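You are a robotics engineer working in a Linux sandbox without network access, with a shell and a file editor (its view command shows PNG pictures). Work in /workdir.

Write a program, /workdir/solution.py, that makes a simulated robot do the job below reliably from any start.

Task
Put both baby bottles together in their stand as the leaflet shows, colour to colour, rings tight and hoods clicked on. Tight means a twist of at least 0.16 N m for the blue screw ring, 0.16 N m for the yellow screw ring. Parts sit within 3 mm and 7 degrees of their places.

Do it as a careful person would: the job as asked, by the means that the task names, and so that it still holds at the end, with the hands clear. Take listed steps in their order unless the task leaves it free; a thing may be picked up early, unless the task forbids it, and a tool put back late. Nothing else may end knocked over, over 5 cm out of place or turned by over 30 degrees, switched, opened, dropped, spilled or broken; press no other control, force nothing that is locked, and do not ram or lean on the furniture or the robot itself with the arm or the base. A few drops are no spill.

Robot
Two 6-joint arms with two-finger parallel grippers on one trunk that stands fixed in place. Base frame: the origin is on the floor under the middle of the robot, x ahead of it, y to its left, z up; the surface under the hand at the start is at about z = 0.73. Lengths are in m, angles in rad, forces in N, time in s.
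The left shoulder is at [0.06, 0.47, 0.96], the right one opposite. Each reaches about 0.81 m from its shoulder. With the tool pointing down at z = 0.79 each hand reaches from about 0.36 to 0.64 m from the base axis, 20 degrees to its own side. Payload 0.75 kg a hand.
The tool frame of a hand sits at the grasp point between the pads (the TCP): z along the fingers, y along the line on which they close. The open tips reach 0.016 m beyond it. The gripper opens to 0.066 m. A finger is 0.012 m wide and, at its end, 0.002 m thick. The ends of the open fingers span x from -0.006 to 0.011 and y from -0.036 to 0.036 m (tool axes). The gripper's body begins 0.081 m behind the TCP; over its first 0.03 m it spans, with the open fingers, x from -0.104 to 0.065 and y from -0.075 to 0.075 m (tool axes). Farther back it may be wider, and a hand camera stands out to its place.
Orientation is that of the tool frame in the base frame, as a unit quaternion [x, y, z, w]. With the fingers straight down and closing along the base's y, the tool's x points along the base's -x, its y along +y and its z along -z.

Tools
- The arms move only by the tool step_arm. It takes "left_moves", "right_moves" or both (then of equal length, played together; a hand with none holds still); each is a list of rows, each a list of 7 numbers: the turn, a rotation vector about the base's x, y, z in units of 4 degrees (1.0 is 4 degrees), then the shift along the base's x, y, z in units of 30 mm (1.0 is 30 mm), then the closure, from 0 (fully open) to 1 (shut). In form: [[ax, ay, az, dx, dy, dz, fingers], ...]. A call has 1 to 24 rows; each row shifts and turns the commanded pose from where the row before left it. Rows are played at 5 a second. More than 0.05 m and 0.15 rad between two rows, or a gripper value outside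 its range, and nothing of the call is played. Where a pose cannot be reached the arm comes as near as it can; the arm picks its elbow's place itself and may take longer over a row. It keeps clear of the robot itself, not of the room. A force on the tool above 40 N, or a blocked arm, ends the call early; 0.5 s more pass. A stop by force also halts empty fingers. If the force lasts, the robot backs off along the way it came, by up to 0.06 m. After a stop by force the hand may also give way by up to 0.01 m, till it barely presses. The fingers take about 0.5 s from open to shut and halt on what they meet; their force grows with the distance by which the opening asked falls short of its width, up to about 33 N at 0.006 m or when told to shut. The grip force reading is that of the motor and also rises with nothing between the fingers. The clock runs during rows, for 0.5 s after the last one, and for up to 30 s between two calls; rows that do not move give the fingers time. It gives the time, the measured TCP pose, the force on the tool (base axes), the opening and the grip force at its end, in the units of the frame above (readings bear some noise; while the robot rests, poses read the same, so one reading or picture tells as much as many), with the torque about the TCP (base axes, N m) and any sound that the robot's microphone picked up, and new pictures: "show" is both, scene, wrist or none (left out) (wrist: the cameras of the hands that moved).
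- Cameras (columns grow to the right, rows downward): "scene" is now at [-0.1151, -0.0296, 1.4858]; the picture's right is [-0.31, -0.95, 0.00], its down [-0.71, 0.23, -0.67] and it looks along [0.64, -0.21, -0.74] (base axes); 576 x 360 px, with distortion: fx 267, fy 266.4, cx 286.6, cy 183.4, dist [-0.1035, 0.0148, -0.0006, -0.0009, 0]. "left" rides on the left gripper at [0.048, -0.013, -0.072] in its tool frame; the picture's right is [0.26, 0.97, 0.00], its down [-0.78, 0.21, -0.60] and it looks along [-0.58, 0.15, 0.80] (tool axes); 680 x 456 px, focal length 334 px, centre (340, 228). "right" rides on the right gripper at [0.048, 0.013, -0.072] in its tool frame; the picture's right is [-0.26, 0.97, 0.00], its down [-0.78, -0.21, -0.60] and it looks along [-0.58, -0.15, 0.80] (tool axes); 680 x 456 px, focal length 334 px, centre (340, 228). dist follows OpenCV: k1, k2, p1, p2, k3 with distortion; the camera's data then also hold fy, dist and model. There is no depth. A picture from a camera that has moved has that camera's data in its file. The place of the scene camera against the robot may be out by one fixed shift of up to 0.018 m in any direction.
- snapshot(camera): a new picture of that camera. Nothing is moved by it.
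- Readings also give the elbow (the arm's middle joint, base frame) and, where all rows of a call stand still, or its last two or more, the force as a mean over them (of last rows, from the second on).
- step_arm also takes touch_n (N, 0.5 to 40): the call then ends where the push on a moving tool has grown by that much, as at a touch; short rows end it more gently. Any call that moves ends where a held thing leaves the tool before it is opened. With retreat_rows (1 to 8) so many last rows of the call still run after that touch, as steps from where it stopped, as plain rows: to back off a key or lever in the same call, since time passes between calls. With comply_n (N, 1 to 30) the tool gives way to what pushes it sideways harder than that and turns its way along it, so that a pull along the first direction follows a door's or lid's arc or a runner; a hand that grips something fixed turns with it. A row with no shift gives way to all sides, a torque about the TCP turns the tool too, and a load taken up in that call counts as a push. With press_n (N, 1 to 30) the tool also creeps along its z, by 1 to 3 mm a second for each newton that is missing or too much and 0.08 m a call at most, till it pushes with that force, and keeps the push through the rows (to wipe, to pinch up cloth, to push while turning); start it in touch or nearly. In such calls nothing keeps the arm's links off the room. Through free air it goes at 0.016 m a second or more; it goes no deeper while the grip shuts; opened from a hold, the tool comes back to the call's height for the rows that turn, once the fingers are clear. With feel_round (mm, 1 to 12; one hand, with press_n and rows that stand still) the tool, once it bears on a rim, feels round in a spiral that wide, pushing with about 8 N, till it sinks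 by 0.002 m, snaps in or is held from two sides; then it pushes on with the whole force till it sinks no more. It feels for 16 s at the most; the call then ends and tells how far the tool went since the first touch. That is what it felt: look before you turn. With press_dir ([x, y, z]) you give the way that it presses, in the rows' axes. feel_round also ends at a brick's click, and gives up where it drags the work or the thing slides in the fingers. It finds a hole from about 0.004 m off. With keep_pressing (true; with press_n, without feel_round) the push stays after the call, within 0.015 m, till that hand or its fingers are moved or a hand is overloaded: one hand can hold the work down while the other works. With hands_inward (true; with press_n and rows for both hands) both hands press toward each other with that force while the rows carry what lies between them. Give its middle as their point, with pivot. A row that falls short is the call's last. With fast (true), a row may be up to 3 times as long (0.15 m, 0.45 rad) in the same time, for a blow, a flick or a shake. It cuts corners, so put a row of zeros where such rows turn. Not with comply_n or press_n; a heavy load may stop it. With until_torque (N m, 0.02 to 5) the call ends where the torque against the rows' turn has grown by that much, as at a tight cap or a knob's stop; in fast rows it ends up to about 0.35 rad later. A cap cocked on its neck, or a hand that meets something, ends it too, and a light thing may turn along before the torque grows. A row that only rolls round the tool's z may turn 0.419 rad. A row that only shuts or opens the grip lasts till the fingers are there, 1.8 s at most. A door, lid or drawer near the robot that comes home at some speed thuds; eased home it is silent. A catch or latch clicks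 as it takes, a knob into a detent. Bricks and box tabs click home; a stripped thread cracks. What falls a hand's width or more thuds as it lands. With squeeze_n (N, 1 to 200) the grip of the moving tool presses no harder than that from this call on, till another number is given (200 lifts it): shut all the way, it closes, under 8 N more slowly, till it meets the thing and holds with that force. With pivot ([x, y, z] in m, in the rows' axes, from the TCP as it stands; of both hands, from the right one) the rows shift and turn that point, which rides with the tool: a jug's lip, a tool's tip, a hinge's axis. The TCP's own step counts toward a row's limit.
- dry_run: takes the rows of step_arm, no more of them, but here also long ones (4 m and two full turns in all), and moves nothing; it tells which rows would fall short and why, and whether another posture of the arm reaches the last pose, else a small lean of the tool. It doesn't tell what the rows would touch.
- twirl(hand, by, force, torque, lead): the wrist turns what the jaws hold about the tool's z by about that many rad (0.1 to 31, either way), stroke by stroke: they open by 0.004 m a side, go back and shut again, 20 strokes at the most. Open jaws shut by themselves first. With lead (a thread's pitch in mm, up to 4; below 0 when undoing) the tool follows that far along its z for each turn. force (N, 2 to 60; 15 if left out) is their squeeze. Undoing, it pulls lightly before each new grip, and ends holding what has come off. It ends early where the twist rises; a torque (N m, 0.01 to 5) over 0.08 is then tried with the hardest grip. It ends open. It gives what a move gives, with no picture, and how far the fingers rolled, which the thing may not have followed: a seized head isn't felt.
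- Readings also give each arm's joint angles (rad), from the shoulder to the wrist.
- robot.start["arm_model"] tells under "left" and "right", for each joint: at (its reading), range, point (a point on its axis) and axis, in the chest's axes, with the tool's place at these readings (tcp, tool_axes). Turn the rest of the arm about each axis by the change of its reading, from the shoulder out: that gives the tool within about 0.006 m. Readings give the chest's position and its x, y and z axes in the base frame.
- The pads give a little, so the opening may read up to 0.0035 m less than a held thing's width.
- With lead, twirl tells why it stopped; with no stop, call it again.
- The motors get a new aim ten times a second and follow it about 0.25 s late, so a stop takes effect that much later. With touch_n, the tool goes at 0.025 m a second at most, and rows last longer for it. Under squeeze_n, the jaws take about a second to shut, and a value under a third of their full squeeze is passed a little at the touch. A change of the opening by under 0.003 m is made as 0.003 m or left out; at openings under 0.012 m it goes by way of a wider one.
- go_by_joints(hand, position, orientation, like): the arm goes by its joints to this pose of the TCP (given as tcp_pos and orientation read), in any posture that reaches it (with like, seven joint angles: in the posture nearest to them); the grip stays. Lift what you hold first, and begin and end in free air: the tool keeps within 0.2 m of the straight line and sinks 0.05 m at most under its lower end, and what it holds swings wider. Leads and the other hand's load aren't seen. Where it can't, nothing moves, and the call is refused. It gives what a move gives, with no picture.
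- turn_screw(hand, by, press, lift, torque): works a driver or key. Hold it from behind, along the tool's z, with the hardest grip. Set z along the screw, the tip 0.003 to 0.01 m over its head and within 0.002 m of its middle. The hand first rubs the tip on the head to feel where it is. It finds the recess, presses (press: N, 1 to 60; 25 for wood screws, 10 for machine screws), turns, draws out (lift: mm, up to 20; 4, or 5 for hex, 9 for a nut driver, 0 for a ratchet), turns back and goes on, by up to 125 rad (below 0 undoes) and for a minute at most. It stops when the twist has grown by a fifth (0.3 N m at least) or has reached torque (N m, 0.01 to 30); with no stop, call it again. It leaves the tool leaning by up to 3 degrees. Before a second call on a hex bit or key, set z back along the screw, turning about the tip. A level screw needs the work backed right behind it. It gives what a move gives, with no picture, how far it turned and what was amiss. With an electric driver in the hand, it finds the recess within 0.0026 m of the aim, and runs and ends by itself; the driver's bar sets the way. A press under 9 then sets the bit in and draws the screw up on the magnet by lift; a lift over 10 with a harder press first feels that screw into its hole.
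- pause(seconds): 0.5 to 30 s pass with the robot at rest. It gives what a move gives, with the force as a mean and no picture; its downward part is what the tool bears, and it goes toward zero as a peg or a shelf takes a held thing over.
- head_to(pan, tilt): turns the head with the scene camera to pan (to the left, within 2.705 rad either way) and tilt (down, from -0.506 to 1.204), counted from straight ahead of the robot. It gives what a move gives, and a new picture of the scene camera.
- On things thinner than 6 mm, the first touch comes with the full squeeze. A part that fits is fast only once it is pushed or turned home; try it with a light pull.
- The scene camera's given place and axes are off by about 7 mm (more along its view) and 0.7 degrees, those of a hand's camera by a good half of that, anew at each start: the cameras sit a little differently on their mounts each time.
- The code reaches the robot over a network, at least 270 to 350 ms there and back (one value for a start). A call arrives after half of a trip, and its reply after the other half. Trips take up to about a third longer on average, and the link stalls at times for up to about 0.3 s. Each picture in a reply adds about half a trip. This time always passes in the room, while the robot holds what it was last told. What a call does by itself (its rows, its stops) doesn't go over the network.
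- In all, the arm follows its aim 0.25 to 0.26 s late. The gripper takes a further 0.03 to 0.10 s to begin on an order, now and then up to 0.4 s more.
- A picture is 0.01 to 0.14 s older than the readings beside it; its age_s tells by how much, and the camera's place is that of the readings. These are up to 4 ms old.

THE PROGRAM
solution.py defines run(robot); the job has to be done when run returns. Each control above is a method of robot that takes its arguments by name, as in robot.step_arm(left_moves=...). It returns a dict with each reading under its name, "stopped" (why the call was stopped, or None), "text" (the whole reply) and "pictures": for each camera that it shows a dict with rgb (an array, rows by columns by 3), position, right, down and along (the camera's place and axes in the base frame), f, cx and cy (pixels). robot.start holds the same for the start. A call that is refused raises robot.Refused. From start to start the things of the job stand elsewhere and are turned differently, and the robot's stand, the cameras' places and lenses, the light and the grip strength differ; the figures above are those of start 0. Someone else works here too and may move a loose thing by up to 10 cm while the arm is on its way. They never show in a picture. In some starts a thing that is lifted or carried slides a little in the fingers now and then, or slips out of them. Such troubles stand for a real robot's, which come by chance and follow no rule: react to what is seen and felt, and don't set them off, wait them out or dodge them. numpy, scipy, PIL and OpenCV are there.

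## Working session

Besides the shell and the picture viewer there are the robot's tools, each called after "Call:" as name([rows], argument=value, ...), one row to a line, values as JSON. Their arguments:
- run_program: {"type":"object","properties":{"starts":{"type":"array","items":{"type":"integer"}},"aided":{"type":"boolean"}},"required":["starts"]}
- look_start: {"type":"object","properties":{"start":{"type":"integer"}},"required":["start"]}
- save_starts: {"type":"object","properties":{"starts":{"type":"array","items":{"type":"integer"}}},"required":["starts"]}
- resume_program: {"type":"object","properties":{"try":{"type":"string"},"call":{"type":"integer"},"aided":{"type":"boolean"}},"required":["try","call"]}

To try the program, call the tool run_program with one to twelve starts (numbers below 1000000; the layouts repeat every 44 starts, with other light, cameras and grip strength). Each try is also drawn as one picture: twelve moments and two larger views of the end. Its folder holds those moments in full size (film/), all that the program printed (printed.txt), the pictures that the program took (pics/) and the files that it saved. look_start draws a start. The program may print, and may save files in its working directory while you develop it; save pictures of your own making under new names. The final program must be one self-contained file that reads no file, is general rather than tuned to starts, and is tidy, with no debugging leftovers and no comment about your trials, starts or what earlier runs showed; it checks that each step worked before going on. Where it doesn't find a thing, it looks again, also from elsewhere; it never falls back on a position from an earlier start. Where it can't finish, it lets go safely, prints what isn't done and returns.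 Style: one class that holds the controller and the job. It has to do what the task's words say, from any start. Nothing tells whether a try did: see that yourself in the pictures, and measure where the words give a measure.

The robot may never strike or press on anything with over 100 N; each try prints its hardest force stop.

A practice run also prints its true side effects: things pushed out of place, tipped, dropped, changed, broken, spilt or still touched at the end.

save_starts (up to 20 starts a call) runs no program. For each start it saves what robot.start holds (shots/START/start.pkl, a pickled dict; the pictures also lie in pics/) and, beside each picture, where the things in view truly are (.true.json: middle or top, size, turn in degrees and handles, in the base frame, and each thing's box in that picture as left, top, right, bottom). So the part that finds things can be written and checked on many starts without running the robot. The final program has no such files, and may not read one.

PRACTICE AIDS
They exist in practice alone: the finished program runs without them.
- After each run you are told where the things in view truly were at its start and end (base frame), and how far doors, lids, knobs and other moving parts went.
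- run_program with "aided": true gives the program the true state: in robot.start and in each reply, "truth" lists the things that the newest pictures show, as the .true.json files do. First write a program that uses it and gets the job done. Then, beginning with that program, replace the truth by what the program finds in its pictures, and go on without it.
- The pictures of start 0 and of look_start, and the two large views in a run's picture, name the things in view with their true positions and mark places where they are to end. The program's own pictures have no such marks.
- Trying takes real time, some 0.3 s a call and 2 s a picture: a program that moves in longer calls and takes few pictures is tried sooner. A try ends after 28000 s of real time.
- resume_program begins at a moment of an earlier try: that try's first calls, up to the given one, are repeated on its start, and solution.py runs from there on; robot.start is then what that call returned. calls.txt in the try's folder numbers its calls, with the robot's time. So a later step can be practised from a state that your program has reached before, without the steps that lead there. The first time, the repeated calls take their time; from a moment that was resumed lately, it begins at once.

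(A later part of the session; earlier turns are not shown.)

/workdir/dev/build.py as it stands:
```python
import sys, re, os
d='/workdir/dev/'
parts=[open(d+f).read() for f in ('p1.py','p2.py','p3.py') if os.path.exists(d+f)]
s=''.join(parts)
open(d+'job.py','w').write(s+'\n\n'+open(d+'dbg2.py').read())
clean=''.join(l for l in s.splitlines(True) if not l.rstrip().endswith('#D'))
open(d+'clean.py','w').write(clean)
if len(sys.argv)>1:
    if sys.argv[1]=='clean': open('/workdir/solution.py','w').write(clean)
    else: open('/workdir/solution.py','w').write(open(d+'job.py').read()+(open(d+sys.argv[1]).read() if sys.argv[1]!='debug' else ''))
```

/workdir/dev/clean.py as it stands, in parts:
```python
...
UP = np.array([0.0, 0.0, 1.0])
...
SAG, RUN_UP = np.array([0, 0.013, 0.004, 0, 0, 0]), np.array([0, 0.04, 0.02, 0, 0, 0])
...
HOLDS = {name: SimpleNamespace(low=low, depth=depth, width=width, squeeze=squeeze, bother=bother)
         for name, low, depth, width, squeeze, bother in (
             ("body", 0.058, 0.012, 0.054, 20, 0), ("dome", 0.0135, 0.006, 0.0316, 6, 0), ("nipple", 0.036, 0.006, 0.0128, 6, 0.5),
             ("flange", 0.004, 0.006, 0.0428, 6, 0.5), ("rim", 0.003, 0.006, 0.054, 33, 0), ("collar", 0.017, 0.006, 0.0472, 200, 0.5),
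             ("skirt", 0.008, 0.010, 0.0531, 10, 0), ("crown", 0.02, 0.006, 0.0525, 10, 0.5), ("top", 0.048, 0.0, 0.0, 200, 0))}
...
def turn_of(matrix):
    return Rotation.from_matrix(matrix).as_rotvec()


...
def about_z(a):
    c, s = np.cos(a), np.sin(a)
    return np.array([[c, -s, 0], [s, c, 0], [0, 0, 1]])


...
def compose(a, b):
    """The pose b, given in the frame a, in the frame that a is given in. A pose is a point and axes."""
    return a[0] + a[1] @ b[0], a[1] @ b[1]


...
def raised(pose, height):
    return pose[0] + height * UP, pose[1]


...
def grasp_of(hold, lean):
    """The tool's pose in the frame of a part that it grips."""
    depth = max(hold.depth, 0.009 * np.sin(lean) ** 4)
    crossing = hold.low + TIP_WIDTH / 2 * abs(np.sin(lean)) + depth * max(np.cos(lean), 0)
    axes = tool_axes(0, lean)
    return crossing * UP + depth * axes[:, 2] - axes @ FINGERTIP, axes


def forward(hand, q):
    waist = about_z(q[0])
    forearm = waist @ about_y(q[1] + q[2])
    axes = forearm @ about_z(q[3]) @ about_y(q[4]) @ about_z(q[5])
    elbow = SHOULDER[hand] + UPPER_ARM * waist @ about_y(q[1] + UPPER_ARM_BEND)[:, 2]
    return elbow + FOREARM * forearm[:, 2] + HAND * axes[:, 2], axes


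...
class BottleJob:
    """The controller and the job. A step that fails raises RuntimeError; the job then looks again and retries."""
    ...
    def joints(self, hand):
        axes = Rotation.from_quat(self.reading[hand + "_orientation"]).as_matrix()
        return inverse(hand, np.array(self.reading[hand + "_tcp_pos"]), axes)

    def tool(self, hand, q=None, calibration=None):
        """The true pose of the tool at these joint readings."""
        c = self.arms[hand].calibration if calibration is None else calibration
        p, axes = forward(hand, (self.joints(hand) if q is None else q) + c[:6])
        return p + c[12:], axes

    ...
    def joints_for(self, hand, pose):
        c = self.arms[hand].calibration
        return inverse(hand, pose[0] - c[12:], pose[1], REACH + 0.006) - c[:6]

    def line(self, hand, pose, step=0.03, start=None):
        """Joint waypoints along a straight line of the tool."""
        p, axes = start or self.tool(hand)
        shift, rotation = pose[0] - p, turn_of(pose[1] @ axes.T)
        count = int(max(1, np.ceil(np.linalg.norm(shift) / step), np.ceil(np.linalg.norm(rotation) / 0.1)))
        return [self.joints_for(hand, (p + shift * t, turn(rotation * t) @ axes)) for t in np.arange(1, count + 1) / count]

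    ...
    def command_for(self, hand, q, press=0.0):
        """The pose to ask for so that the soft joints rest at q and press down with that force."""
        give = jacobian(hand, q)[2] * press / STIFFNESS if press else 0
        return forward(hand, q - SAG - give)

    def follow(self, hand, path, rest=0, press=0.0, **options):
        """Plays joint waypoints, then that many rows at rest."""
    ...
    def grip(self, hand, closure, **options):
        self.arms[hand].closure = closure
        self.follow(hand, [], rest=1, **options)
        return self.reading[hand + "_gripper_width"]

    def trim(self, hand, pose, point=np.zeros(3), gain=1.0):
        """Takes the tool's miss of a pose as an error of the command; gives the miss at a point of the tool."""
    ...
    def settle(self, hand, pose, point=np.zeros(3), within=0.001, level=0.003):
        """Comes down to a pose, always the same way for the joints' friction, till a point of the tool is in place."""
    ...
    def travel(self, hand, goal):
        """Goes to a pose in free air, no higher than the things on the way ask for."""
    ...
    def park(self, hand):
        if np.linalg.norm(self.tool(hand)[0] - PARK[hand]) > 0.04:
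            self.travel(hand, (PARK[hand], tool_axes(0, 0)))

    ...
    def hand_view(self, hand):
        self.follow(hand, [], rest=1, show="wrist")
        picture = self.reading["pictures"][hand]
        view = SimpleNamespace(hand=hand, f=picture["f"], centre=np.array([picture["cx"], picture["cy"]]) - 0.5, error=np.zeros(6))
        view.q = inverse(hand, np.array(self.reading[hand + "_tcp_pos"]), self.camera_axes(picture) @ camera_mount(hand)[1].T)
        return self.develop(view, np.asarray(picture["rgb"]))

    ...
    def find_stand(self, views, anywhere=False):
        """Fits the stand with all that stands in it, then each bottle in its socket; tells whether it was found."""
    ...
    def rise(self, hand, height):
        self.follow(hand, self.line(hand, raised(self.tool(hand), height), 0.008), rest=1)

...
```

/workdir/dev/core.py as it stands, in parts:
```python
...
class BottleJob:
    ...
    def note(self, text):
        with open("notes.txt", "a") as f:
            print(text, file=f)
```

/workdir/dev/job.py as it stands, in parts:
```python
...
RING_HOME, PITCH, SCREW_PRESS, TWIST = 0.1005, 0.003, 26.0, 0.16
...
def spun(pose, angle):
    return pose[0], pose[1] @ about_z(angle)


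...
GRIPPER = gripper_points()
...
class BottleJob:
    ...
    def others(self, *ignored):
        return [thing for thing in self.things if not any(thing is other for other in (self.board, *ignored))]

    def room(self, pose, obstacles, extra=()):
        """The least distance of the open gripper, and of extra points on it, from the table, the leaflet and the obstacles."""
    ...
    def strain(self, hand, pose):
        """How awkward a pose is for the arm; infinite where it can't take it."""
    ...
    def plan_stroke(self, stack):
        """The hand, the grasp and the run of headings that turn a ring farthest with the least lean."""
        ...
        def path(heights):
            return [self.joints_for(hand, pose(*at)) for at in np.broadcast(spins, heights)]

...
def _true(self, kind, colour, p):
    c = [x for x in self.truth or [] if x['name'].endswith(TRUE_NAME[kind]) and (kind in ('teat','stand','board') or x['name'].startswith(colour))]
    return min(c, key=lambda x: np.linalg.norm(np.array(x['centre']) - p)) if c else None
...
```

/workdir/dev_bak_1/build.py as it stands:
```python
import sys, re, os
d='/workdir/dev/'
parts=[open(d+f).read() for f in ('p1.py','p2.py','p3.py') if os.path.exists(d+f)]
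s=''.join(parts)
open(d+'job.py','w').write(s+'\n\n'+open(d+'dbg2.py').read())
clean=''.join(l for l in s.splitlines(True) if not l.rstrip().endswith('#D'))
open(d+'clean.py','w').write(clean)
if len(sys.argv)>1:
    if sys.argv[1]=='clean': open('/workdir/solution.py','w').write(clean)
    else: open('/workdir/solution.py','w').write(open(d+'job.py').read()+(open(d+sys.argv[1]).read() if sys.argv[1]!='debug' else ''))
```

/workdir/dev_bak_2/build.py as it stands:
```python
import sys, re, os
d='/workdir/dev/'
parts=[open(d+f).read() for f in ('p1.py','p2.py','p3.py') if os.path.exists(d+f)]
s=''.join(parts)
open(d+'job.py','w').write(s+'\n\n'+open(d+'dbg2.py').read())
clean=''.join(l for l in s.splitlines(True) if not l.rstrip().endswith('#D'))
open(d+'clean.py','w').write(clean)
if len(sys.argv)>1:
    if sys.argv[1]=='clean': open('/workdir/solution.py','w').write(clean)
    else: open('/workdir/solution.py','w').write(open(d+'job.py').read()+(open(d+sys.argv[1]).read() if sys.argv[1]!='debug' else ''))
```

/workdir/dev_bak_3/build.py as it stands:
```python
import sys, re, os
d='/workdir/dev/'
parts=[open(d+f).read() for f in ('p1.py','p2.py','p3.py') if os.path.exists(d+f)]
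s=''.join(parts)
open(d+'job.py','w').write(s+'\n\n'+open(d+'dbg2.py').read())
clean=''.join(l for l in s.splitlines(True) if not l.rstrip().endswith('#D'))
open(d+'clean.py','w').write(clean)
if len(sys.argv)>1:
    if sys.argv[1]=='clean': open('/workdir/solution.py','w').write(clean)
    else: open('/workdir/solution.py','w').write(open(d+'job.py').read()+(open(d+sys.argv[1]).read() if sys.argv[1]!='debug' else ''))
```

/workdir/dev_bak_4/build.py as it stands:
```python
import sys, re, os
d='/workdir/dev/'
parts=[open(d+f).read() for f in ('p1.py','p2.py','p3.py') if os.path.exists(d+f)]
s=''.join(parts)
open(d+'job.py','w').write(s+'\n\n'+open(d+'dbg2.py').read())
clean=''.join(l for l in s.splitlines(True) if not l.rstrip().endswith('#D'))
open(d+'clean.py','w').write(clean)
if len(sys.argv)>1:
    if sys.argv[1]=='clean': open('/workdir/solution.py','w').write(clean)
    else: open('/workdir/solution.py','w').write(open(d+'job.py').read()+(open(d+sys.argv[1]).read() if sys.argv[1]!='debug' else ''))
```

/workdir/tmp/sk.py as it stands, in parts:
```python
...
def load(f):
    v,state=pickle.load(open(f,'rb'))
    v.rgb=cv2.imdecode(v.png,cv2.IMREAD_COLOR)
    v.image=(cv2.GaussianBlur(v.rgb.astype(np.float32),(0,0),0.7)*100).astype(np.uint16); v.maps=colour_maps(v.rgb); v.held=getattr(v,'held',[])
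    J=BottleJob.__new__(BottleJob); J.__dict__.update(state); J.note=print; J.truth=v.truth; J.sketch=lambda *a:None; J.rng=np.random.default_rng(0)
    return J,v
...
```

```bash
cd /workdir; sed -n 440,452p runs/045_start28/calls.txt; ls runs/045_start28/dbg | grep "^04[3-5]"; cat > dev/r_j.py <<'E'
def run(robot):
    J = BottleJob(robot); J.__dict__.update(pickle.load(open(STATE, "rb"))[1]); J.calls=0
    hand=HAND_; arm=J.arms[hand]; arm.closure=1.0
    grasp=grasp_of(HOLDS['collar'],LEAN); foot=J.stacks[COL].p
    T=J.tool(hand); spin=turn_of(T[1]@grasp[1].T)[2]
    q=lambda s: J.joints_for(hand,compose((foot+0.0995*UP,about_z(spin-np.radians(s))),grasp))
    arm.aim=J.command_for(hand,q(0),26)
    for angles,press in SEQ:
        J.follow(hand,[q(a) for a in angles],press=press,show='wrist'); r=J.reading; J.truth=r['truth']
        te=[x for x in J.truth if x['name']=='bottle teat' and np.linalg.norm(np.subtract(x['centre'],foot)[:2])<.02]; R=_true(J,'ring',COL,0)
        print(angles[-1],press,r[hand+'_ft_force'],r[hand+'_ft_torque'],f'z {J.tool(hand)[0][2]*1000:.1f}',J.true_ring(COL)[:62],R['centre'],R['tilt'],te and (te[0]['centre'],te[0]['yaw'],te[0]['tilt']))
STATE='/workdir/runs/045_start28/dbg/0451_stand.pkl'; HAND_='right'; LEAN=0; COL='yellow'
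SEQ=[([0],26),([8],26),([8],15),([16],15),([16],6),([24],6),([24],26),([16],26),([8],26),([0],26),([-8],26),([-16],26),([-8],26),([0],26),([8],26),([16],26),([24],26),([32],26),([40],26)]
E
python3 dev/build.py r_j.py
```

```text
440 1132.7 s step_arm
441 1133.8 s step_arm
442 1137.9 s step_arm
443 1139.7 s step_arm
444 1143.5 s step_arm
445 1145.0 s step_arm
446 1146.5 s step_arm
447 1147.9 s step_arm
448 1149.4 s step_arm
449 1151.5 s step_arm
450 1154.0 s step_arm
451 1155.0 s step_arm
452 1161.2 s step_arm
0430_stand.pkl
0441_stand.pkl
0451_stand.pkl
0455_near.pkl
```

Call:
resume_program(try="045_start28", call=446, aided=true)

```text
start 28: the program ran to its end; ended at 1171 s after 19 calls; force stops 0; side effects: yellow ring is still touched; picture: runs/047_start28/film.png
truly, at the start (base frame, m): blue baby bottle middle [0.569, -0.078, 0.796], turned -90.0 degrees; bottle teat middle [0.355, -0.289, 0.764], turned -146.0 degrees; yellow baby bottle middle [0.527, -0.262, 0.796], turned -79.0 degrees; bottle teat middle [0.54, 0.027, 0.764], turned 41.0 degrees; blue screw ring middle [0.349, -0.18, 0.75], turned -97.0 degrees; blue bottle hood middle [0.334, -0.072, 0.764], turned -134.0 degrees; yellow screw ring middle [0.323, 0.158, 0.75], turned -160.0 degrees; yellow bottle hood middle [0.502, -0.36, 0.76], turned 83.0 degrees; bottle stand middle [0.45, -0.065, 0.759], turned -90.0 degrees; green draining board middle [0.42, -0.065, 0.735], turned -90.0 degrees
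truly, at the end (base frame, m): blue baby bottle middle [0.452, -0.011, 0.804], turned -109.0 degrees; bottle teat middle [0.449, -0.12, 0.878], turned 174.0 degrees; yellow baby bottle middle [0.449, -0.12, 0.804], turned -119.0 degrees; bottle teat middle [0.451, -0.011, 0.878], turned -36.0 degrees; blue screw ring middle [0.452, -0.011, 0.859], turned -98.0 degrees; blue bottle hood middle [0.334, -0.072, 0.764], turned -134.0 degrees; yellow screw ring middle [0.45, -0.12, 0.859], turned 132.0 degrees; yellow bottle hood middle [0.502, -0.36, 0.76], turned 83.0 degrees; bottle stand middle [0.45, -0.066, 0.759], turned -90.0 degrees; green draining board middle [0.42, -0.065, 0.735], turned -90.0 degrees; bottle leaflet middle [0.731, -0.159, 0.863], turned -85.0 degrees
2.0 [0.449, -0.121, 0.804] stan [0.449, -0.12, 0.859] 0 ([0.449, -0.12, 0.878], -169.0, 0)
24 6 [1.8, 0.1, 11.2] [0.13, 0.04, 0.16] z 880.4 TRUE z 0.849 rel 258 bottle -110.0 [0.45, -0.12, 0.804] stand  [0.45, -0.12, 0.859] 0 ([0.45, -0.12, 0.878], -177.0, 0)
24 26 [3.0, 3.1, 30.6] [0.07, 0.08, 0.08] z 880.0 TRUE z 0.848 rel 257 bottle -110.0 [0.45, -0.12, 0.804] stand  [0.45, -0.12, 0.859] 0 ([0.45, -0.12, 0.878], -177.0, 0)
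16 26 [5.8, 4.5, 33.0] [0.15, 0.17, -0.33] z 879.7 TRUE z 0.849 rel 258 bottle -104.0 [0.45, -0.12, 0.804] stand  [0.451, -0.12, 0.859] 0 ([0.45, -0.12, 0.878], -171.0, 0)
8 26 [0.4, 3.0, 31.1] [0.17, -0.09, -0.33] z 879.7 TRUE z 0.849 rel 258 bottle -96.0 [0.451, -0.121, 0.804] stand [0.451, -0.121, 0.859] 0 ([0.45, -0.121, 0.878], -163.0, 0)
0 26 [1.2, 2.4, 30.4] [0.17, 0.05, -0.36] z 879.7 TRUE z 0.849 rel 258 bottle -88.0 [0.451, -0.121, 0.804] stand [0.451, -0.121, 0.859] 0 ([0.451, -0.121, 0.878], -155.0, 0)
-8 26 [0.3, 0.0, 28.8] [0.15, -0.12, -0.36] z 879.7 TRUE z 0.849 rel 258 bottle -80.0 [0.451, -0.122, 0.804] stand [0.451, -0.122, 0.859] 0 ([0.451, -0.122, 0.878], -147.0, 0)
-16 26 [2.7, 4.3, 32.1] [0.05, 0.12, -0.34] z 879.7 TRUE z 0.849 rel 257 bottle -72.0 [0.451, -0.122, 0.804] stand [0.451, -0.122, 0.859] 0 ([0.451, -0.122, 0.878], -139.0, 0)
-8 26 [2.5, 2.1, 31.7] [-0.02, 0.08, 0.32] z 879.8 TRUE z 0.849 rel 257 bottle -77.0 [0.45, -0.122, 0.804] stand  [0.45, -0.122, 0.859] 0 ([0.45, -0.122, 0.878], -145.0, 0)
0 26 [4.7, 2.1, 32.2] [0.08, 0.04, 0.34] z 879.7 TRUE z 0.849 rel 257 bottle -85.0 [0.45, -0.122, 0.804] stand  [0.45, -0.121, 0.859] 0 ([0.45, -0.122, 0.878], -153.0, 0)
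8 26 [4.1, 3.7, 32.4] [0.06, 0.02, 0.37] z 879.8 TRUE z 0.849 rel 257 bottle -93.0 [0.45, -0.121, 0.804] stand  [0.45, -0.121, 0.859] 0 ([0.449, -0.121, 0.878], -160.0, 0)
16 26 [3.5, 3.0, 32.0] [0.21, 0.13, 0.3] z 879.8 TRUE z 0.849 rel 257 bottle -101.0 [0.449, -0.12, 0.804] stand [0.45, -0.12, 0.859] 0 ([0.449, -0.12, 0.878], -169.0, 0)
24 26 [4.0, 2.3, 33.7] [0.05, 0.04, 0.38] z 879.8 TRUE z 0.848 rel 256 bottle -108.0 [0.45, -0.12, 0.804] stand  [0.45, -0.12, 0.859] 0 ([0.449, -0.12, 0.878], -175.0, 0)
32 26 [5.1, 3.0, 31.6] [0.11, 0.05, 0.37] z 880.0 TRUE z 0.848 rel 251 bottle -111.0 [0.45, -0.12, 0.804] stand  [0.45, -0.12, 0.859] 0 ([0.45, -0.12, 0.878], -178.0, 0)
40 26 [4.6, 2.9, 33.1] [0.19, -0.01, 0.36] z 879.7 TRUE z 0.848 rel 251 bottle -119.0 [0.449, -0.12, 0.804] stand [0.45, -0.12, 0.859] 0 ([0.449, -0.12, 0.878], 174.0, 0)
```

```bash
cd /workdir; cut -c1-150 runs/047_start28/printed.txt | head -8
```

```text
0 26 [-2.3, -3.1, 29.0] [0.28, 0.0, 0.15] z 880.0 TRUE z 0.848 rel 257 bottle -86.0 [0.449, -0.122, 0.804] stand [0.449, -0.122, 0.859] 0 ([0.449, -0.
8 26 [-0.8, -1.9, 30.8] [0.13, 0.04, 0.34] z 880.0 TRUE z 0.848 rel 257 bottle -93.0 [0.449, -0.121, 0.804] stand [0.449, -0.121, 0.859] 0 ([0.449, -0
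8 15 [-4.0, -3.7, 19.3] [0.06, 0.04, 0.07] z 880.1 TRUE z 0.849 rel 257 bottle -94.0 [0.449, -0.121, 0.804] stand [0.449, -0.121, 0.859] 0 ([0.449, -0
16 15 [-2.5, -2.4, 18.4] [0.19, -0.07, 0.24] z 880.2 TRUE z 0.849 rel 257 bottle -101.0 [0.449, -0.121, 0.804] stan [0.449, -0.121, 0.859] 0 ([0.449, 
16 6 [0.8, 1.2, 10.4] [-0.06, 0.17, 0.08] z 880.4 TRUE z 0.849 rel 257 bottle -102.0 [0.449, -0.121, 0.804] stan [0.449, -0.12, 0.859] 0 ([0.449, -0.1
24 6 [1.8, 0.1, 11.2] [0.13, 0.04, 0.16] z 880.4 TRUE z 0.849 rel 258 bottle -110.0 [0.45, -0.12, 0.804] stand  [0.45, -0.12, 0.859] 0 ([0.45, -0.12, 
24 26 [3.0, 3.1, 30.6] [0.07, 0.08, 0.08] z 880.0 TRUE z 0.848 rel 257 bottle -110.0 [0.45, -0.12, 0.804] stand  [0.45, -0.12, 0.859] 0 ([0.45, -0.12,
16 26 [5.8, 4.5, 33.0] [0.15, 0.17, -0.33] z 879.7 TRUE z 0.849 rel 258 bottle -104.0 [0.45, -0.12, 0.804] stand  [0.451, -0.12, 0.859] 0 ([0.45, -0.1
```

```bash
cd /workdir; grep "==" runs/045_start28/notes.txt | sed -n 6,9p; cat > tmp/h.py <<'E'
import sys; sys.path.insert(0,'dev')
from job import *
import glob
J=BottleJob.__new__(BottleJob); J.__dict__.update(pickle.load(open(sys.argv[1],'rb')))
st=J.stacks['blue']; hold=SimpleNamespace(low=.055,depth=.012)
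print([(t.name,np.round(t.p,3)) for t in J.things])
for lean in (1.0,1.1,1.2,1.3,1.4):
  for h in (-1.3,-1.1,-.9,-.7,-.5):
    pose=compose((st.p,about_z(h)),grasp_of(hold,lean))
    print(lean,h,f"{J.strain('left',pose):.2f} {J.room(pose,J.others(st)):.3f}",end=' | ')
  print()
print(J.plan_stroke(st))
E
python3 tmp/h.py $(ls runs/045_start28/dbg/cp_3[0-9][0-9].pkl | sed -n '$!p' | tail -1)
```

```text
== put the ring for the blue socket in place  call 216 t=554.3 cpu 44
== tighten the blue ring  call 250 t=639.5 cpu 47
== put the ring for the yellow socket in place  call 359 t=913.5 cpu 49
== tighten the yellow ring  call 396 t=1011.1 cpu 53
[('green board', array([ 0.425, -0.07 ,  0.729])), ('white stand', array([ 0.454, -0.072,  0.741])), ('yellow ring', array([0.33 , 0.154, 0.74 ])), ('blue hood', array([ 0.339, -0.076,  0.74 ])), ('yellow hood', array([ 0.505, -0.358,  0.738])), ('blue bottle', array([ 0.455, -0.017,  0.749])), ('yellow bottle', array([ 0.452, -0.127,  0.749]))]
1.0 -1.3 0.44 0.025 | 1.0 -1.1 inf 0.025 | 1.0 -0.9 inf 0.025 | 1.0 -0.7 inf 0.025 | 1.0 -0.5 0.47 0.025 | 
1.1 -1.3 inf 0.025 | 1.1 -1.1 inf 0.025 | 1.1 -0.9 inf 0.025 | 1.1 -0.7 inf 0.025 | 1.1 -0.5 inf 0.025 | 
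1.2 -1.3 inf 0.025 | 1.2 -1.1 inf 0.025 | 1.2 -0.9 inf 0.025 | 1.2 -0.7 inf 0.025 | 1.2 -0.5 inf 0.025 | 
1.3 -1.3 inf 0.025 | 1.3 -1.1 inf 0.025 | 1.3 -0.9 inf 0.025 | 1.3 -0.7 inf 0.025 | 1.3 -0.5 inf 0.019 | 
1.4 -1.3 inf 0.018 | 1.4 -1.1 inf 0.018 | 1.4 -0.9 inf 0.018 | 1.4 -0.7 inf 0.018 | 1.4 -0.5 inf 0.011 | 
('right', (array([0.00057954, 0.        , 0.03485641]), array([[-0.95533649,  0.        ,  0.29552021],
       [ 0.        ,  1.        ,  0.        ],
       [-0.29552021,  0.        , -0.95533649]])), array([ 1.66389165,  1.52889165,  1.39389165,  1.25889165,  1.12389165,  0.98889165,  0.85389165,  0.71889165,  0.58389165,  0.44889165,  0.31389165,  0.17889165,  0.04389165, -0.09110835]))
```

```bash
cd /workdir; cat > tmp/h.py <<'E'
import sys; sys.path.insert(0,'dev')
from job import *
J=BottleJob.__new__(BottleJob); J.__dict__.update(pickle.load(open(sys.argv[1],'rb')))
st=J.stacks['blue']; hold=SimpleNamespace(low=.045,depth=.012)
hand,g,spins=J.plan_stroke(st)
cl=lambda P:GRIPPER@P[1].T+P[0]
other=np.vstack([cl(compose((st.p+RING_HOME*UP,about_z(s)),g)) for s in spins[::3]])
for flip in (0,1):
 for lean in (1.2,1.3,1.4,1.5):
  for h in (-2.0,-1.8,-1.6,-1.4,-.3,-.1,.1):
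    pose=compose((st.p,about_z(h)),grasp_of(hold,lean))
    if flip: pose=spun(pose,np.pi)
    s=J.strain('left',pose)
    if s<9: print(flip,lean,h,f"{s:.2f} room {J.room(pose,J.others(st)):.3f} hands {np.linalg.norm(cl(pose)[:,None]-other,axis=2).min():.3f}",np.round(J.joints_for('left',pose),2))
E
python3 tmp/h.py runs/045_start28/dbg/cp_359.pkl
```

```text
0 1.2 -2.0 0.42 room 0.015 hands 0.003 [-0.62  1.19  0.86 -1.21  1.29  1.96]
0 1.2 -1.8 0.35 room 0.015 hands 0.006 [-0.63  1.05  1.16 -1.38  1.08  2.09]
0 1.2 -1.6 0.39 room 0.015 hands 0.003 [-0.67  0.96  1.37 -1.62  0.9   2.24]
0 1.2 -0.1 0.39 room 0.009 hands 0.004 [-1.18  1.    1.28  1.69  0.98 -2.2 ]
0 1.2 0.1 0.35 room -0.011 hands 0.003 [-1.21  1.11  1.03  1.48  1.18 -2.06]
0 1.3 -1.8 0.37 room 0.015 hands 0.008 [-0.62  1.1   1.15 -1.49  1.14  2.18]
0 1.3 -1.6 0.41 room 0.015 hands 0.004 [-0.66  1.    1.37 -1.73  0.98  2.34]
0 1.3 -0.1 0.41 room 0.005 hands 0.004 [-1.19  1.04  1.27  1.8   1.06 -2.3 ]
0 1.3 0.1 0.37 room -0.011 hands 0.002 [-1.22  1.16  1.02  1.58  1.23 -2.13]
0 1.4 -1.8 0.38 room 0.008 hands 0.014 [-0.61  1.14  1.13 -1.58  1.21  2.24]
0 1.4 -1.6 0.43 room 0.008 hands 0.010 [-0.65  1.05  1.36 -1.83  1.07  2.43]
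0 1.4 -0.1 0.43 room -0.003 hands 0.003 [-1.2   1.09  1.26  1.89  1.14 -2.37]
0 1.5 -1.8 0.40 room -0.001 hands 0.027 [-0.61  1.2   1.1  -1.67  1.28  2.29]
1 1.2 -2.0 0.34 room 0.001 hands 0.008 [-0.62  1.19  0.86 -1.21  1.29 -1.19]
1 1.2 -1.8 0.24 room 0.001 hands 0.004 [-0.63  1.05  1.16 -1.38  1.08 -1.05]
1 1.2 -1.6 0.25 room 0.001 hands 0.008 [-0.67  0.96  1.37 -1.62  0.9  -0.9 ]
1 1.2 -0.1 0.26 room -0.001 hands 0.004 [-1.18  1.    1.28  1.69  0.98  0.94]
1 1.2 0.1 0.26 room -0.012 hands 0.004 [-1.21  1.11  1.03  1.48  1.18  1.08]
1 1.3 -1.8 0.25 room -0.012 hands 0.007 [-0.62  1.1   1.15 -1.49  1.14 -0.97]
1 1.3 -1.6 0.25 room -0.012 hands 0.010 [-0.66  1.    1.37 -1.73  0.98 -0.8 ]
1 1.3 -0.1 0.26 room -0.012 hands 0.004 [-1.19  1.04  1.27  1.8   1.06  0.84]
1 1.3 0.1 0.26 room -0.023 hands 0.008 [-1.22  1.16  1.02  1.58  1.23  1.01]
1 1.4 -1.8 0.25 room -0.023 hands 0.016 [-0.61  1.14  1.13 -1.58  1.21 -0.9 ]
1 1.4 -1.6 0.25 room -0.023 hands 0.016 [-0.65  1.05  1.36 -1.83  1.07 -0.72]
1 1.4 -0.1 0.27 room -0.023 hands 0.013 [-1.2   1.09  1.26  1.89  1.14  0.77]
1 1.5 -1.8 0.25 room -0.034 hands 0.027 [-0.61  1.2   1.1  -1.67  1.28 -0.85]
```

```bash
cd /workdir; cat > dev/r_h.py <<'E'
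def run(robot):
    J = BottleJob(robot); J.__dict__.update(pickle.load(open('/workdir/runs/045_start28/dbg/cp_359.pkl', "rb")))
    st=J.stacks['blue']; J.park('right'); J.park('left')
    pose=compose((st.p,about_z(-1.8)),grasp_of(SimpleNamespace(low=.05,depth=.012),1.4))
    back=(pose[0]-0.06*pose[1][:,2]+0.02*UP,pose[1])
    J.travel('left',raised(back,.06)); J.settle('left',back,within=.003)
    J.follow('left',J.line('left',pose,.005,back),2)
    print(J.trim('left',pose)); J.follow('left',J.line('left',pose),2); print(J.trim('left',pose,gain=0))
    print(J.grip('left',1.0,squeeze_n=200,show='both'))
    hand='right'; g=grasp_of(HOLDS['collar'],.4); spins=np.arange(1.6,.25,-.1)
    P=lambda s,h:compose((foot+h*UP,about_z(s)),g)
    foot=st.p; J.travel(hand,P(spins[0],.16))
    def show(tag):
        r=J.reading; J.truth=r['truth']; R=_true(J,'ring','blue',0)
        J.note(f"{tag} F {r[hand+'_ft_force']} T {r[hand+'_ft_torque'][2]} z {J.tool(hand)[0][2]*1000:.1f} {J.true_ring('blue')[:62]} {R and (R['centre'],R['tilt'])} TL {r['left_ft_torque']}")
    J.settle(hand,P(spins[0],.13),within=.004)
    for s in spins[1::2]: J.follow(hand,[J.joints_for(hand,P(s,.13))]); J.note(f"air {J.reading[hand+'_ft_torque'][2]}")
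    n=0
    for k in range(5):
        J.travel(hand,P(spins[0],.135)); J.find_stand([J.hand_view(hand)]); foot=st.p; show('free')
        J.settle(hand,P(spins[0],.1005),within=.0012,level=.0016); J.note(str(J.grip(hand,1.0,squeeze_n=200)))
        for s in spins:
            J.follow(hand,[J.joints_for(hand,P(s,.1005))],show='wrist'); show(f'{s:.1f}')
            n+=J.reading[hand+'_ft_torque'][2]>.6
            if n>=2: break
        J.grip(hand,0.0); J.rise(hand,.03)
        if n>=2: break
    J.hand_view(hand); show('end')
E
python3 dev/build.py r_h.py
```

```text
(no output)
```

Call:
resume_program(try="045_start28", call=359, aided=true)

```text
start 28: the program ran to its end; ended at 991 s after 31 calls; force stops 0; side effects: blue bottle is still touched; picture: runs/048_start28/film.png
truly, at the start (base frame, m): blue baby bottle middle [0.569, -0.078, 0.796], turned -90.0 degrees; bottle teat middle [0.355, -0.289, 0.764], turned -146.0 degrees; yellow baby bottle middle [0.527, -0.262, 0.796], turned -79.0 degrees; bottle teat middle [0.54, 0.027, 0.764], turned 41.0 degrees; blue screw ring middle [0.349, -0.18, 0.75], turned -97.0 degrees; blue bottle hood middle [0.334, -0.072, 0.764], turned -134.0 degrees; yellow screw ring middle [0.323, 0.158, 0.75], turned -160.0 degrees; yellow bottle hood middle [0.502, -0.36, 0.76], turned 83.0 degrees; bottle stand middle [0.45, -0.065, 0.759], turned -90.0 degrees; green draining board middle [0.42, -0.065, 0.735], turned -90.0 degrees
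truly, at the end (base frame, m): blue baby bottle middle [0.45, -0.011, 0.804], turned -116.0 degrees; bottle teat middle [0.452, -0.122, 0.878], turned -131.0 degrees; yellow baby bottle middle [0.451, -0.122, 0.804], turned -65.0 degrees; bottle teat middle [0.449, -0.011, 0.879], turned -43.0 degrees; blue screw ring middle [0.449, -0.011, 0.859], turned -105.0 degrees; blue bottle hood middle [0.334, -0.072, 0.764], turned -134.0 degrees; yellow screw ring middle [0.323, 0.158, 0.75], turned -160.0 degrees; yellow bottle hood middle [0.502, -0.36, 0.76], turned 83.0 degrees; bottle stand middle [0.451, -0.066, 0.759], turned -90.0 degrees; green draining board middle [0.42, -0.065, 0.735], turned -90.0 degrees; bottle leaflet middle [0.731, -0.159, 0.863], turned -85.0 degrees
[ 0.00093819 -0.00219717  0.00262815]
[-0.00126869 -0.00056185  0.00137186]
0.0516
```

```bash
cd /workdir; grep -v settle runs/048_start28/notes.txt | cut -c1-170
```

```text
air 0.07
air 0.06
air 0.11
air 0.02
air 0.04
air 0.04
air 0.12
      stand 0.56 False moved [-0.2 -2.  -0.1] yaw -1.4
free F [1.3, 1.5, 1.6] T -0.02 z 919.1 TRUE z 0.849 rel 11 bottle -109.0 [0.451, -0.012, 0.804] stand ([0.451, -0.012, 0.859], 0) TL [0.06, 0.01, -0.06]
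0.0467
1.6 F [3.9, 2.7, 6.4] T 0.15 z 885.1 TRUE z 0.849 rel 11 bottle -109.0 [0.451, -0.012, 0.804] stand ([0.45, -0.012, 0.859], 0) TL [-0.05, 0.1, -0.14]
1.5 F [5.1, 3.7, 7.0] T 0.57 z 885.1 TRUE z 0.849 rel 11 bottle -113.0 [0.451, -0.011, 0.804] stand ([0.45, -0.011, 0.859], 0) TL [-0.06, 0.05, -0.41]
1.4 F [7.2, 7.1, 6.6] T 0.59 z 884.5 TRUE z 0.849 rel 11 bottle -116.0 [0.45, -0.011, 0.804] stand  ([0.45, -0.01, 0.859], 0) TL [0.12, -0.01, -0.5]
1.3 F [5.6, 5.3, 5.8] T 0.64 z 884.1 TRUE z 0.849 rel 11 bottle -116.0 [0.45, -0.011, 0.804] stand  ([0.45, -0.01, 0.859], 0) TL [0.04, 0.08, -0.54]
1.2 F [4.9, 5.2, 5.4] T 0.91 z 883.6 TRUE z 0.849 rel 11 bottle -116.0 [0.45, -0.011, 0.804] stand  ([0.45, -0.01, 0.859], 0) TL [-0.02, 0.1, -0.77]
end F [-0.5, 0.5, -3.2] T 0.02 z 891.7 TRUE z 0.849 rel 11 bottle -116.0 [0.45, -0.011, 0.804] stand  ([0.449, -0.011, 0.859], 0) TL [0.05, 0.01, -0.07]
```

```bash
cd /workdir; ls runs/045_start28/dbg | grep "^03[0-5]" | tr '\n' ' '; awk '/tighten the blue/,/put the ring for the y/' runs/045_start28/notes.txt | grep "turn\|height" | cut -c1-150 | tail -18
```

```text
0305_stand.pkl 0313_stand.pkl 0321_stand.pkl 0330_stand.pkl 0346_stand.pkl 0359_stand.pkl    height 103.6 off [ 0.4 -0.6 -0. ] TRUE z 0.852 rel 30 bottle -76.0 [0.451, -0.01, 0.804] stand yaw -90.0
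      turn 16 F [-4.4, -7.0, 22.5] T [0.19, -0.05, 0.11] w 0.0464 p [456.2 -16.5 883.9]
   height 102.9 off [ 0.5 -1.1  0.2] TRUE z 0.851 rel 300 bottle -76.0 [0.452, -0.01, 0.804] stand yaw -90.0
      turn 16 F [-4.3, -6.6, 22.8] T [0.15, -0.06, 0.14] w 0.0466 p [455.7 -17.6 883.3]
   height 102.1 off [-0.5 -2.7  0.2] TRUE z 0.85 rel 210 bottle -77.0 [0.451, -0.011, 0.804] stand yaw -90.0
      turn 13 F [-4.6, -5.9, 27.5] T [0.27, -0.18, 0.13] w 0.0467 p [455.8 -17.9 883. ]
      turn 3 F [-5.1, -7.5, 28.0] T [0.2, -0.08, 0.17] w 0.0467 p [456.1 -18.4 882.9]
   height 101.3 off [-0.2 -2.3  0.3] TRUE z 0.85 rel 118 bottle -77.0 [0.451, -0.011, 0.804] stand yaw -90.0
      turn 4 F [-1.0, 3.1, 27.3] T [0.09, 0.0, -0.09] w 0.0469 p [455.7 -16.9 883.4]
      turn 3 F [8.3, 9.8, 31.6] T [-0.01, 0.18, 0.09] w 0.0468 p [456.  -16.4 882.1]
      turn 3 F [5.2, 6.4, 31.4] T [0.05, 0.05, 0.11] w 0.0468 p [456.4 -16.8 881.9]
      turn 3 F [-5.5, -6.7, 25.7] T [0.19, -0.12, 0.13] w 0.0468 p [455.8 -18.  882. ]
      turn 3 F [-5.4, -8.5, 26.5] T [0.15, -0.02, 0.13] w 0.0468 p [455.8 -18.3 881.6]
   height 100.5 off [-0.6 -2.8  0.1] TRUE z 0.849 rel 26 bottle -77.0 [0.451, -0.012, 0.804] stand yaw -90.0
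      turn 4 F [8.8, 11.8, 31.3] T [-0.07, 0.17, -0.02] w 0.0469 p [455.2 -16.4 881.8]
      turn 3 F [9.5, 12.1, 30.5] T [-0.02, 0.23, 0.3] w 0.0468 p [455.4 -16.5 881.6]
      turn 3 F [10.0, 11.9, 31.2] T [-0.11, 0.29, 0.36] w 0.0468 p [456.4 -16.9 881.7]
   ring 0.87 height 100.5 -> 101.8 TRUE z 0.849 rel 11 bottle -109.0 [0.451, -0.011, 0.804] stand yaw -90.0
```

```bash
cd /workdir; python3 - <<'E'
s=open('dev/r_h.py').read()
s=s.replace("""    st=J.stacks['blue']; J.park""","""    J.__dict__.update(pickle.load(open('/workdir/runs/045_start28/dbg/0330_stand.pkl', "rb"))[1]); J.calls=330; J.rise('right',.05)
    st=J.stacks['blue']; J.park""").replace("range(5)","range(7)")
open('dev/r_h2.py','w').write(s)
E
python3 dev/build.py r_h2.py
```

```text
(no output)
```

Call:
resume_program(try="045_start28", call=330, aided=true)

```text
start 28: the program ran to its end; ended at 966 s after 59 calls; force stops 0; side effects: blue bottle is still touched; picture: runs/049_start28/film.png
truly, at the start (base frame, m): blue baby bottle middle [0.569, -0.078, 0.796], turned -90.0 degrees; bottle teat middle [0.355, -0.289, 0.764], turned -146.0 degrees; yellow baby bottle middle [0.527, -0.262, 0.796], turned -79.0 degrees; bottle teat middle [0.54, 0.027, 0.764], turned 41.0 degrees; blue screw ring middle [0.349, -0.18, 0.75], turned -97.0 degrees; blue bottle hood middle [0.334, -0.072, 0.764], turned -134.0 degrees; yellow screw ring middle [0.323, 0.158, 0.75], turned -160.0 degrees; yellow bottle hood middle [0.502, -0.36, 0.76], turned 83.0 degrees; bottle stand middle [0.45, -0.065, 0.759], turned -90.0 degrees; green draining board middle [0.42, -0.065, 0.735], turned -90.0 degrees
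truly, at the end (base frame, m): blue baby bottle middle [0.448, -0.008, 0.805], turned -90.0 degrees; bottle teat middle [0.45, -0.119, 0.878], turned -131.0 degrees; yellow baby bottle middle [0.449, -0.119, 0.804], turned -64.0 degrees; bottle teat middle [0.447, -0.008, 0.879], turned -18.0 degrees; blue screw ring middle [0.448, -0.008, 0.86], turned -68.0 degrees; blue bottle hood middle [0.334, -0.072, 0.764], turned -134.0 degrees; yellow screw ring middle [0.323, 0.158, 0.75], turned -160.0 degrees; yellow bottle hood middle [0.502, -0.36, 0.76], turned 83.0 degrees; bottle stand middle [0.448, -0.063, 0.759], turned -90.0 degrees; green draining board middle [0.42, -0.065, 0.735], turned -90.0 degrees; bottle leaflet middle [0.731, -0.159, 0.863], turned -85.0 degrees
[-0.00022054 -0.00285362  0.00557076]
[ 0.00107677 -0.00063155  0.0049432 ]
0.0518
```

```bash
cd /workdir; grep -v settle runs/049_start28/notes.txt | cut -c1-170
```

```text
air 0.07
air 0.1
air 0.02
air 0.05
air 0.06
air 0.11
air 0.09
      stand 0.53 False moved [-1.4  0.7  0.1] yaw 0.1
free F [-0.6, 0.3, 1.7] T -0.01 z 921.9 TRUE z 0.851 rel 118 bottle -77.0 [0.449, -0.011, 0.805] stand ([0.449, -0.011, 0.861], 0) TL [-0.08, -0.02, 0.02]
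0.0466
1.6 F [-3.4, -0.7, 2.8] T 0.03 z 885.5 TRUE z 0.85 rel 118 bottle -77.0 [0.45, -0.011, 0.805] stand y ([0.45, -0.011, 0.861], 0) TL [-0.05, 0.12, -0.03]
1.5 F [5.1, 4.2, 6.8] T 0.13 z 884.8 TRUE z 0.849 rel 113 bottle -77.0 [0.451, -0.01, 0.804] stand  ([0.452, -0.009, 0.86], 1) TL [0.12, 0.08, 0.01]
1.4 F [3.8, 3.5, 7.2] T 0.12 z 884.7 TRUE z 0.849 rel 107 bottle -77.0 [0.451, -0.01, 0.804] stand  ([0.452, -0.009, 0.86], 1) TL [0.07, 0.07, -0.06]
1.3 F [3.1, 3.9, 7.5] T 0.12 z 884.8 TRUE z 0.849 rel 101 bottle -77.0 [0.451, -0.01, 0.804] stand  ([0.452, -0.009, 0.86], 1) TL [-0.01, 0.11, -0.02]
1.2 F [3.1, 3.0, 6.8] T 0.1 z 884.5 TRUE z 0.849 rel 96 bottle -77.0 [0.451, -0.01, 0.804] stand y ([0.452, -0.009, 0.86], 1) TL [0.0, 0.12, 0.0]
1.1 F [3.3, 4.9, 6.2] T 0.12 z 884.5 TRUE z 0.849 rel 90 bottle -77.0 [0.451, -0.01, 0.804] stand y ([0.452, -0.009, 0.86], 1) TL [0.15, 0.14, -0.09]
1.0 F [3.6, 6.0, 5.4] T 0.13 z 884.5 TRUE z 0.849 rel 84 bottle -77.0 [0.451, -0.009, 0.804] stand  ([0.452, -0.009, 0.86], 1) TL [0.17, 0.1, -0.05]
0.9 F [2.0, 4.8, 5.5] T 0.14 z 884.4 TRUE z 0.849 rel 79 bottle -77.0 [0.451, -0.009, 0.804] stand  ([0.452, -0.009, 0.86], 1) TL [0.07, 0.16, -0.04]
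0.8 F [4.3, 6.6, 5.0] T 0.13 z 884.4 TRUE z 0.849 rel 73 bottle -77.0 [0.451, -0.009, 0.804] stand  ([0.452, -0.009, 0.86], 1) TL [0.21, 0.11, -0.03]
0.7 F [-0.4, 1.4, 2.6] T 0.11 z 884.6 TRUE z 0.849 rel 67 bottle -77.0 [0.451, -0.01, 0.804] stand y ([0.452, -0.01, 0.86], 1) TL [0.19, 0.14, 0.01]
0.6 F [-6.2, -5.4, 0.4] T 0.1 z 884.3 TRUE z 0.849 rel 61 bottle -77.0 [0.45, -0.011, 0.804] stand y ([0.45, -0.011, 0.86], 1) TL [0.17, 0.06, -0.01]
0.5 F [-6.4, -6.6, 1.7] T 0.08 z 884.3 TRUE z 0.849 rel 55 bottle -77.0 [0.45, -0.011, 0.804] stand y ([0.45, -0.011, 0.86], 1) TL [-0.05, 0.09, 0.02]
0.4 F [-7.3, -6.4, 3.1] T 0.1 z 884.1 TRUE z 0.849 rel 50 bottle -77.0 [0.45, -0.011, 0.804] stand y ([0.45, -0.011, 0.86], 0) TL [-0.1, 0.03, -0.04]
0.3 F [-6.4, -5.0, 1.6] T 0.13 z 884.0 TRUE z 0.849 rel 44 bottle -77.0 [0.45, -0.011, 0.804] stand y ([0.45, -0.011, 0.86], 0) TL [0.21, 0.09, -0.04]
      stand 0.61 True moved [-0.7  0.3 -0.3] yaw -0.5
free F [0.7, 0.7, 2.6] T -0.03 z 919.8 TRUE z 0.849 rel 44 bottle -77.0 [0.45, -0.011, 0.804] stand y ([0.45, -0.011, 0.86], 0) TL [0.06, 0.01, 0.05]
0.0468
1.6 F [-1.9, -1.7, 2.5] T 0.0 z 884.5 TRUE z 0.849 rel 44 bottle -77.0 [0.45, -0.011, 0.804] stand y ([0.45, -0.011, 0.86], 0) TL [-0.05, 0.06, -0.01]
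1.5 F [5.3, 4.4, 6.6] T 0.39 z 883.8 TRUE z 0.849 rel 39 bottle -77.0 [0.45, -0.009, 0.804] stand y ([0.451, -0.009, 0.86], 0) TL [-0.07, 0.04, -0.11]
1.4 F [4.4, 5.1, 5.9] T 0.08 z 883.9 TRUE z 0.849 rel 33 bottle -77.0 [0.451, -0.009, 0.804] stand  ([0.451, -0.009, 0.86], 1) TL [0.02, 0.08, -0.17]
1.3 F [3.1, 4.4, 7.0] T 0.13 z 883.9 TRUE z 0.849 rel 27 bottle -77.0 [0.451, -0.009, 0.804] stand  ([0.451, -0.009, 0.86], 1) TL [0.03, -0.01, -0.01]
1.2 F [3.8, 3.9, 6.2] T 0.57 z 883.7 TRUE z 0.849 rel 22 bottle -77.0 [0.451, -0.009, 0.804] stand  ([0.451, -0.009, 0.86], 1) TL [-0.03, 0.01, -0.34]
1.1 F [6.1, 5.6, 4.5] T 0.6 z 883.4 TRUE z 0.849 rel 22 bottle -77.0 [0.451, -0.009, 0.804] stand  ([0.451, -0.009, 0.859], 1) TL [0.09, -0.04, -0.39]
1.0 F [5.2, 6.9, 5.3] T 0.57 z 883.0 TRUE z 0.849 rel 22 bottle -77.0 [0.45, -0.009, 0.804] stand y ([0.451, -0.009, 0.859], 0) TL [0.08, -0.01, -0.4]
0.9 F [2.5, 3.2, 4.6] T 0.82 z 882.6 TRUE z 0.849 rel 23 bottle -80.0 [0.449, -0.01, 0.804] stand y ([0.449, -0.01, 0.859], 0) TL [0.01, 0.01, -0.69]
0.8 F [4.5, 7.8, 4.5] T 0.41 z 882.8 TRUE z 0.849 rel 22 bottle -85.0 [0.448, -0.009, 0.804] stand  ([0.448, -0.009, 0.859], 0) TL [0.05, 0.05, -0.44]
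0.7 F [0.3, 1.0, 2.1] T 0.76 z 882.6 TRUE z 0.849 rel 23 bottle -91.0 [0.447, -0.008, 0.804] stand  ([0.447, -0.008, 0.859], 0) TL [-0.06, -0.03, -0.54]
end F [-0.6, 0.8, -3.6] T -0.07 z 892.3 TRUE z 0.849 rel 22 bottle -90.0 [0.448, -0.008, 0.805] stand  ([0.447, -0.008, 0.86], 1) TL [0.05, -0.06, 0.04]
```

```bash
cd /workdir; tail -5 runs/049_start28/calls.txt; ls runs/049_start28/dbg; cat > dev/r_h3.py <<'E'
def run(robot):
    J = BottleJob(robot); J.__dict__.update(pickle.load(open('/workdir/runs/045_start28/dbg/cp_359.pkl', "rb")))
    J.__dict__.update(pickle.load(open(sorted(__import__('glob').glob('/workdir/runs/049_start28/dbg/0*_stand.pkl'))[-1], "rb"))[1])
    st=J.stacks['blue']; hand='right'; g=grasp_of(HOLDS['collar'],.4); foot=st.p
    P=lambda s,h:compose((foot+h*UP,about_z(s)),g)
    def go(s,press,tag=''):
        J.follow(hand,[J.joints_for(hand,P(s,.1005))],press=press,show='wrist')
        r=J.reading; J.truth=r['truth']; R=_true(J,'ring','blue',0); te=_true(J,'teat','tan',foot+.13*UP)
        J.note(f"{s:.2f} P{press} Fz {r[hand+'_ft_force'][2]} T {r[hand+'_ft_torque'][2]} TL {r['left_ft_torque'][2]} z {J.tool(hand)[0][2]*1000:.1f} {J.true_ring('blue')[5:62]} {R and (R['centre'],R['tilt'])} {te and (te['centre'],te['yaw'],te['tilt'])}")
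        return r[hand+'_ft_torque'][2]
    J.settle(hand,P(1.6,.1005),within=.0012,level=.0016); J.note(str(J.grip(hand,1.0,squeeze_n=200)))
    s=1.6
    for press in (0,0,20,0):
        n=0
        while n<2 and s>.3:
            s-=.05; n+=go(s,press)>.5
        J.note('back')
        while s<1.6:
            s+=.1; go(s,press)
        J.note('forward')
E
python3 dev/build.py r_h3.py
```

```text
385 959.7 s step_arm
386 960.9 s step_arm
387 962.4 s step_arm
388 964.3 s step_arm
389 965.3 s step_arm
0351_stand.pkl
0372_stand.pkl
```

```bash
cd /workdir; python3 - <<'E'
s=open('dev/r_h3.py').read()
i=s.index("    J.settle(hand,P(1.6")
s=s[:i]+'''    J.arms[hand].aim=forward(hand,J.joints(hand)-SAG); J.rise(hand,.03)
    J.settle(hand,P(.8,.1005),within=.0012,level=.0016); J.note(str(J.grip(hand,1.0,squeeze_n=200)))
    s=.8
    for press in (0,0,20,0):
        J.note('back')
        while s<1.55:
            s+=.1; go(s,press)
        J.note('forward'); n=0
        while n<2 and s>.3:
            s-=.05; n+=go(s,press)>.5
'''
open('dev/r_h3.py','w').write(s)
E
python3 dev/build.py r_h3.py
```

```text
(no output)
```

Call:
resume_program(try="049_start28", call=389, aided=true)

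```text
start 28: the program ran to its end; ended at 1123 s after 119 calls; force stops 0; side effects: blue bottle is still touched; blue ring is still touched; picture: runs/050_start28/film.png
truly, at the start (base frame, m): blue baby bottle middle [0.569, -0.078, 0.796], turned -90.0 degrees; bottle teat middle [0.355, -0.289, 0.764], turned -146.0 degrees; yellow baby bottle middle [0.527, -0.262, 0.796], turned -79.0 degrees; bottle teat middle [0.54, 0.027, 0.764], turned 41.0 degrees; blue screw ring middle [0.349, -0.18, 0.75], turned -97.0 degrees; blue bottle hood middle [0.334, -0.072, 0.764], turned -134.0 degrees; yellow screw ring middle [0.323, 0.158, 0.75], turned -160.0 degrees; yellow bottle hood middle [0.502, -0.36, 0.76], turned 83.0 degrees; bottle stand middle [0.45, -0.065, 0.759], turned -90.0 degrees; green draining board middle [0.42, -0.065, 0.735], turned -90.0 degrees
truly, at the end (base frame, m): blue baby bottle middle [0.449, -0.006, 0.804], turned -92.0 degrees; bottle teat middle [0.45, -0.117, 0.878], turned -131.0 degrees; yellow baby bottle middle [0.45, -0.117, 0.804], turned -64.0 degrees; bottle teat middle [0.448, -0.007, 0.879], turned -19.0 degrees; blue screw ring middle [0.448, -0.006, 0.86], turned -69.0 degrees; blue bottle hood middle [0.334, -0.072, 0.764], turned -134.0 degrees; yellow screw ring middle [0.323, 0.158, 0.75], turned -160.0 degrees; yellow bottle hood middle [0.502, -0.36, 0.76], turned 83.0 degrees; bottle stand middle [0.449, -0.061, 0.759], turned -90.0 degrees; green draining board middle [0.42, -0.065, 0.735], turned -90.0 degrees; bottle leaflet middle [0.731, -0.159, 0.863], turned -85.0 degrees
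```

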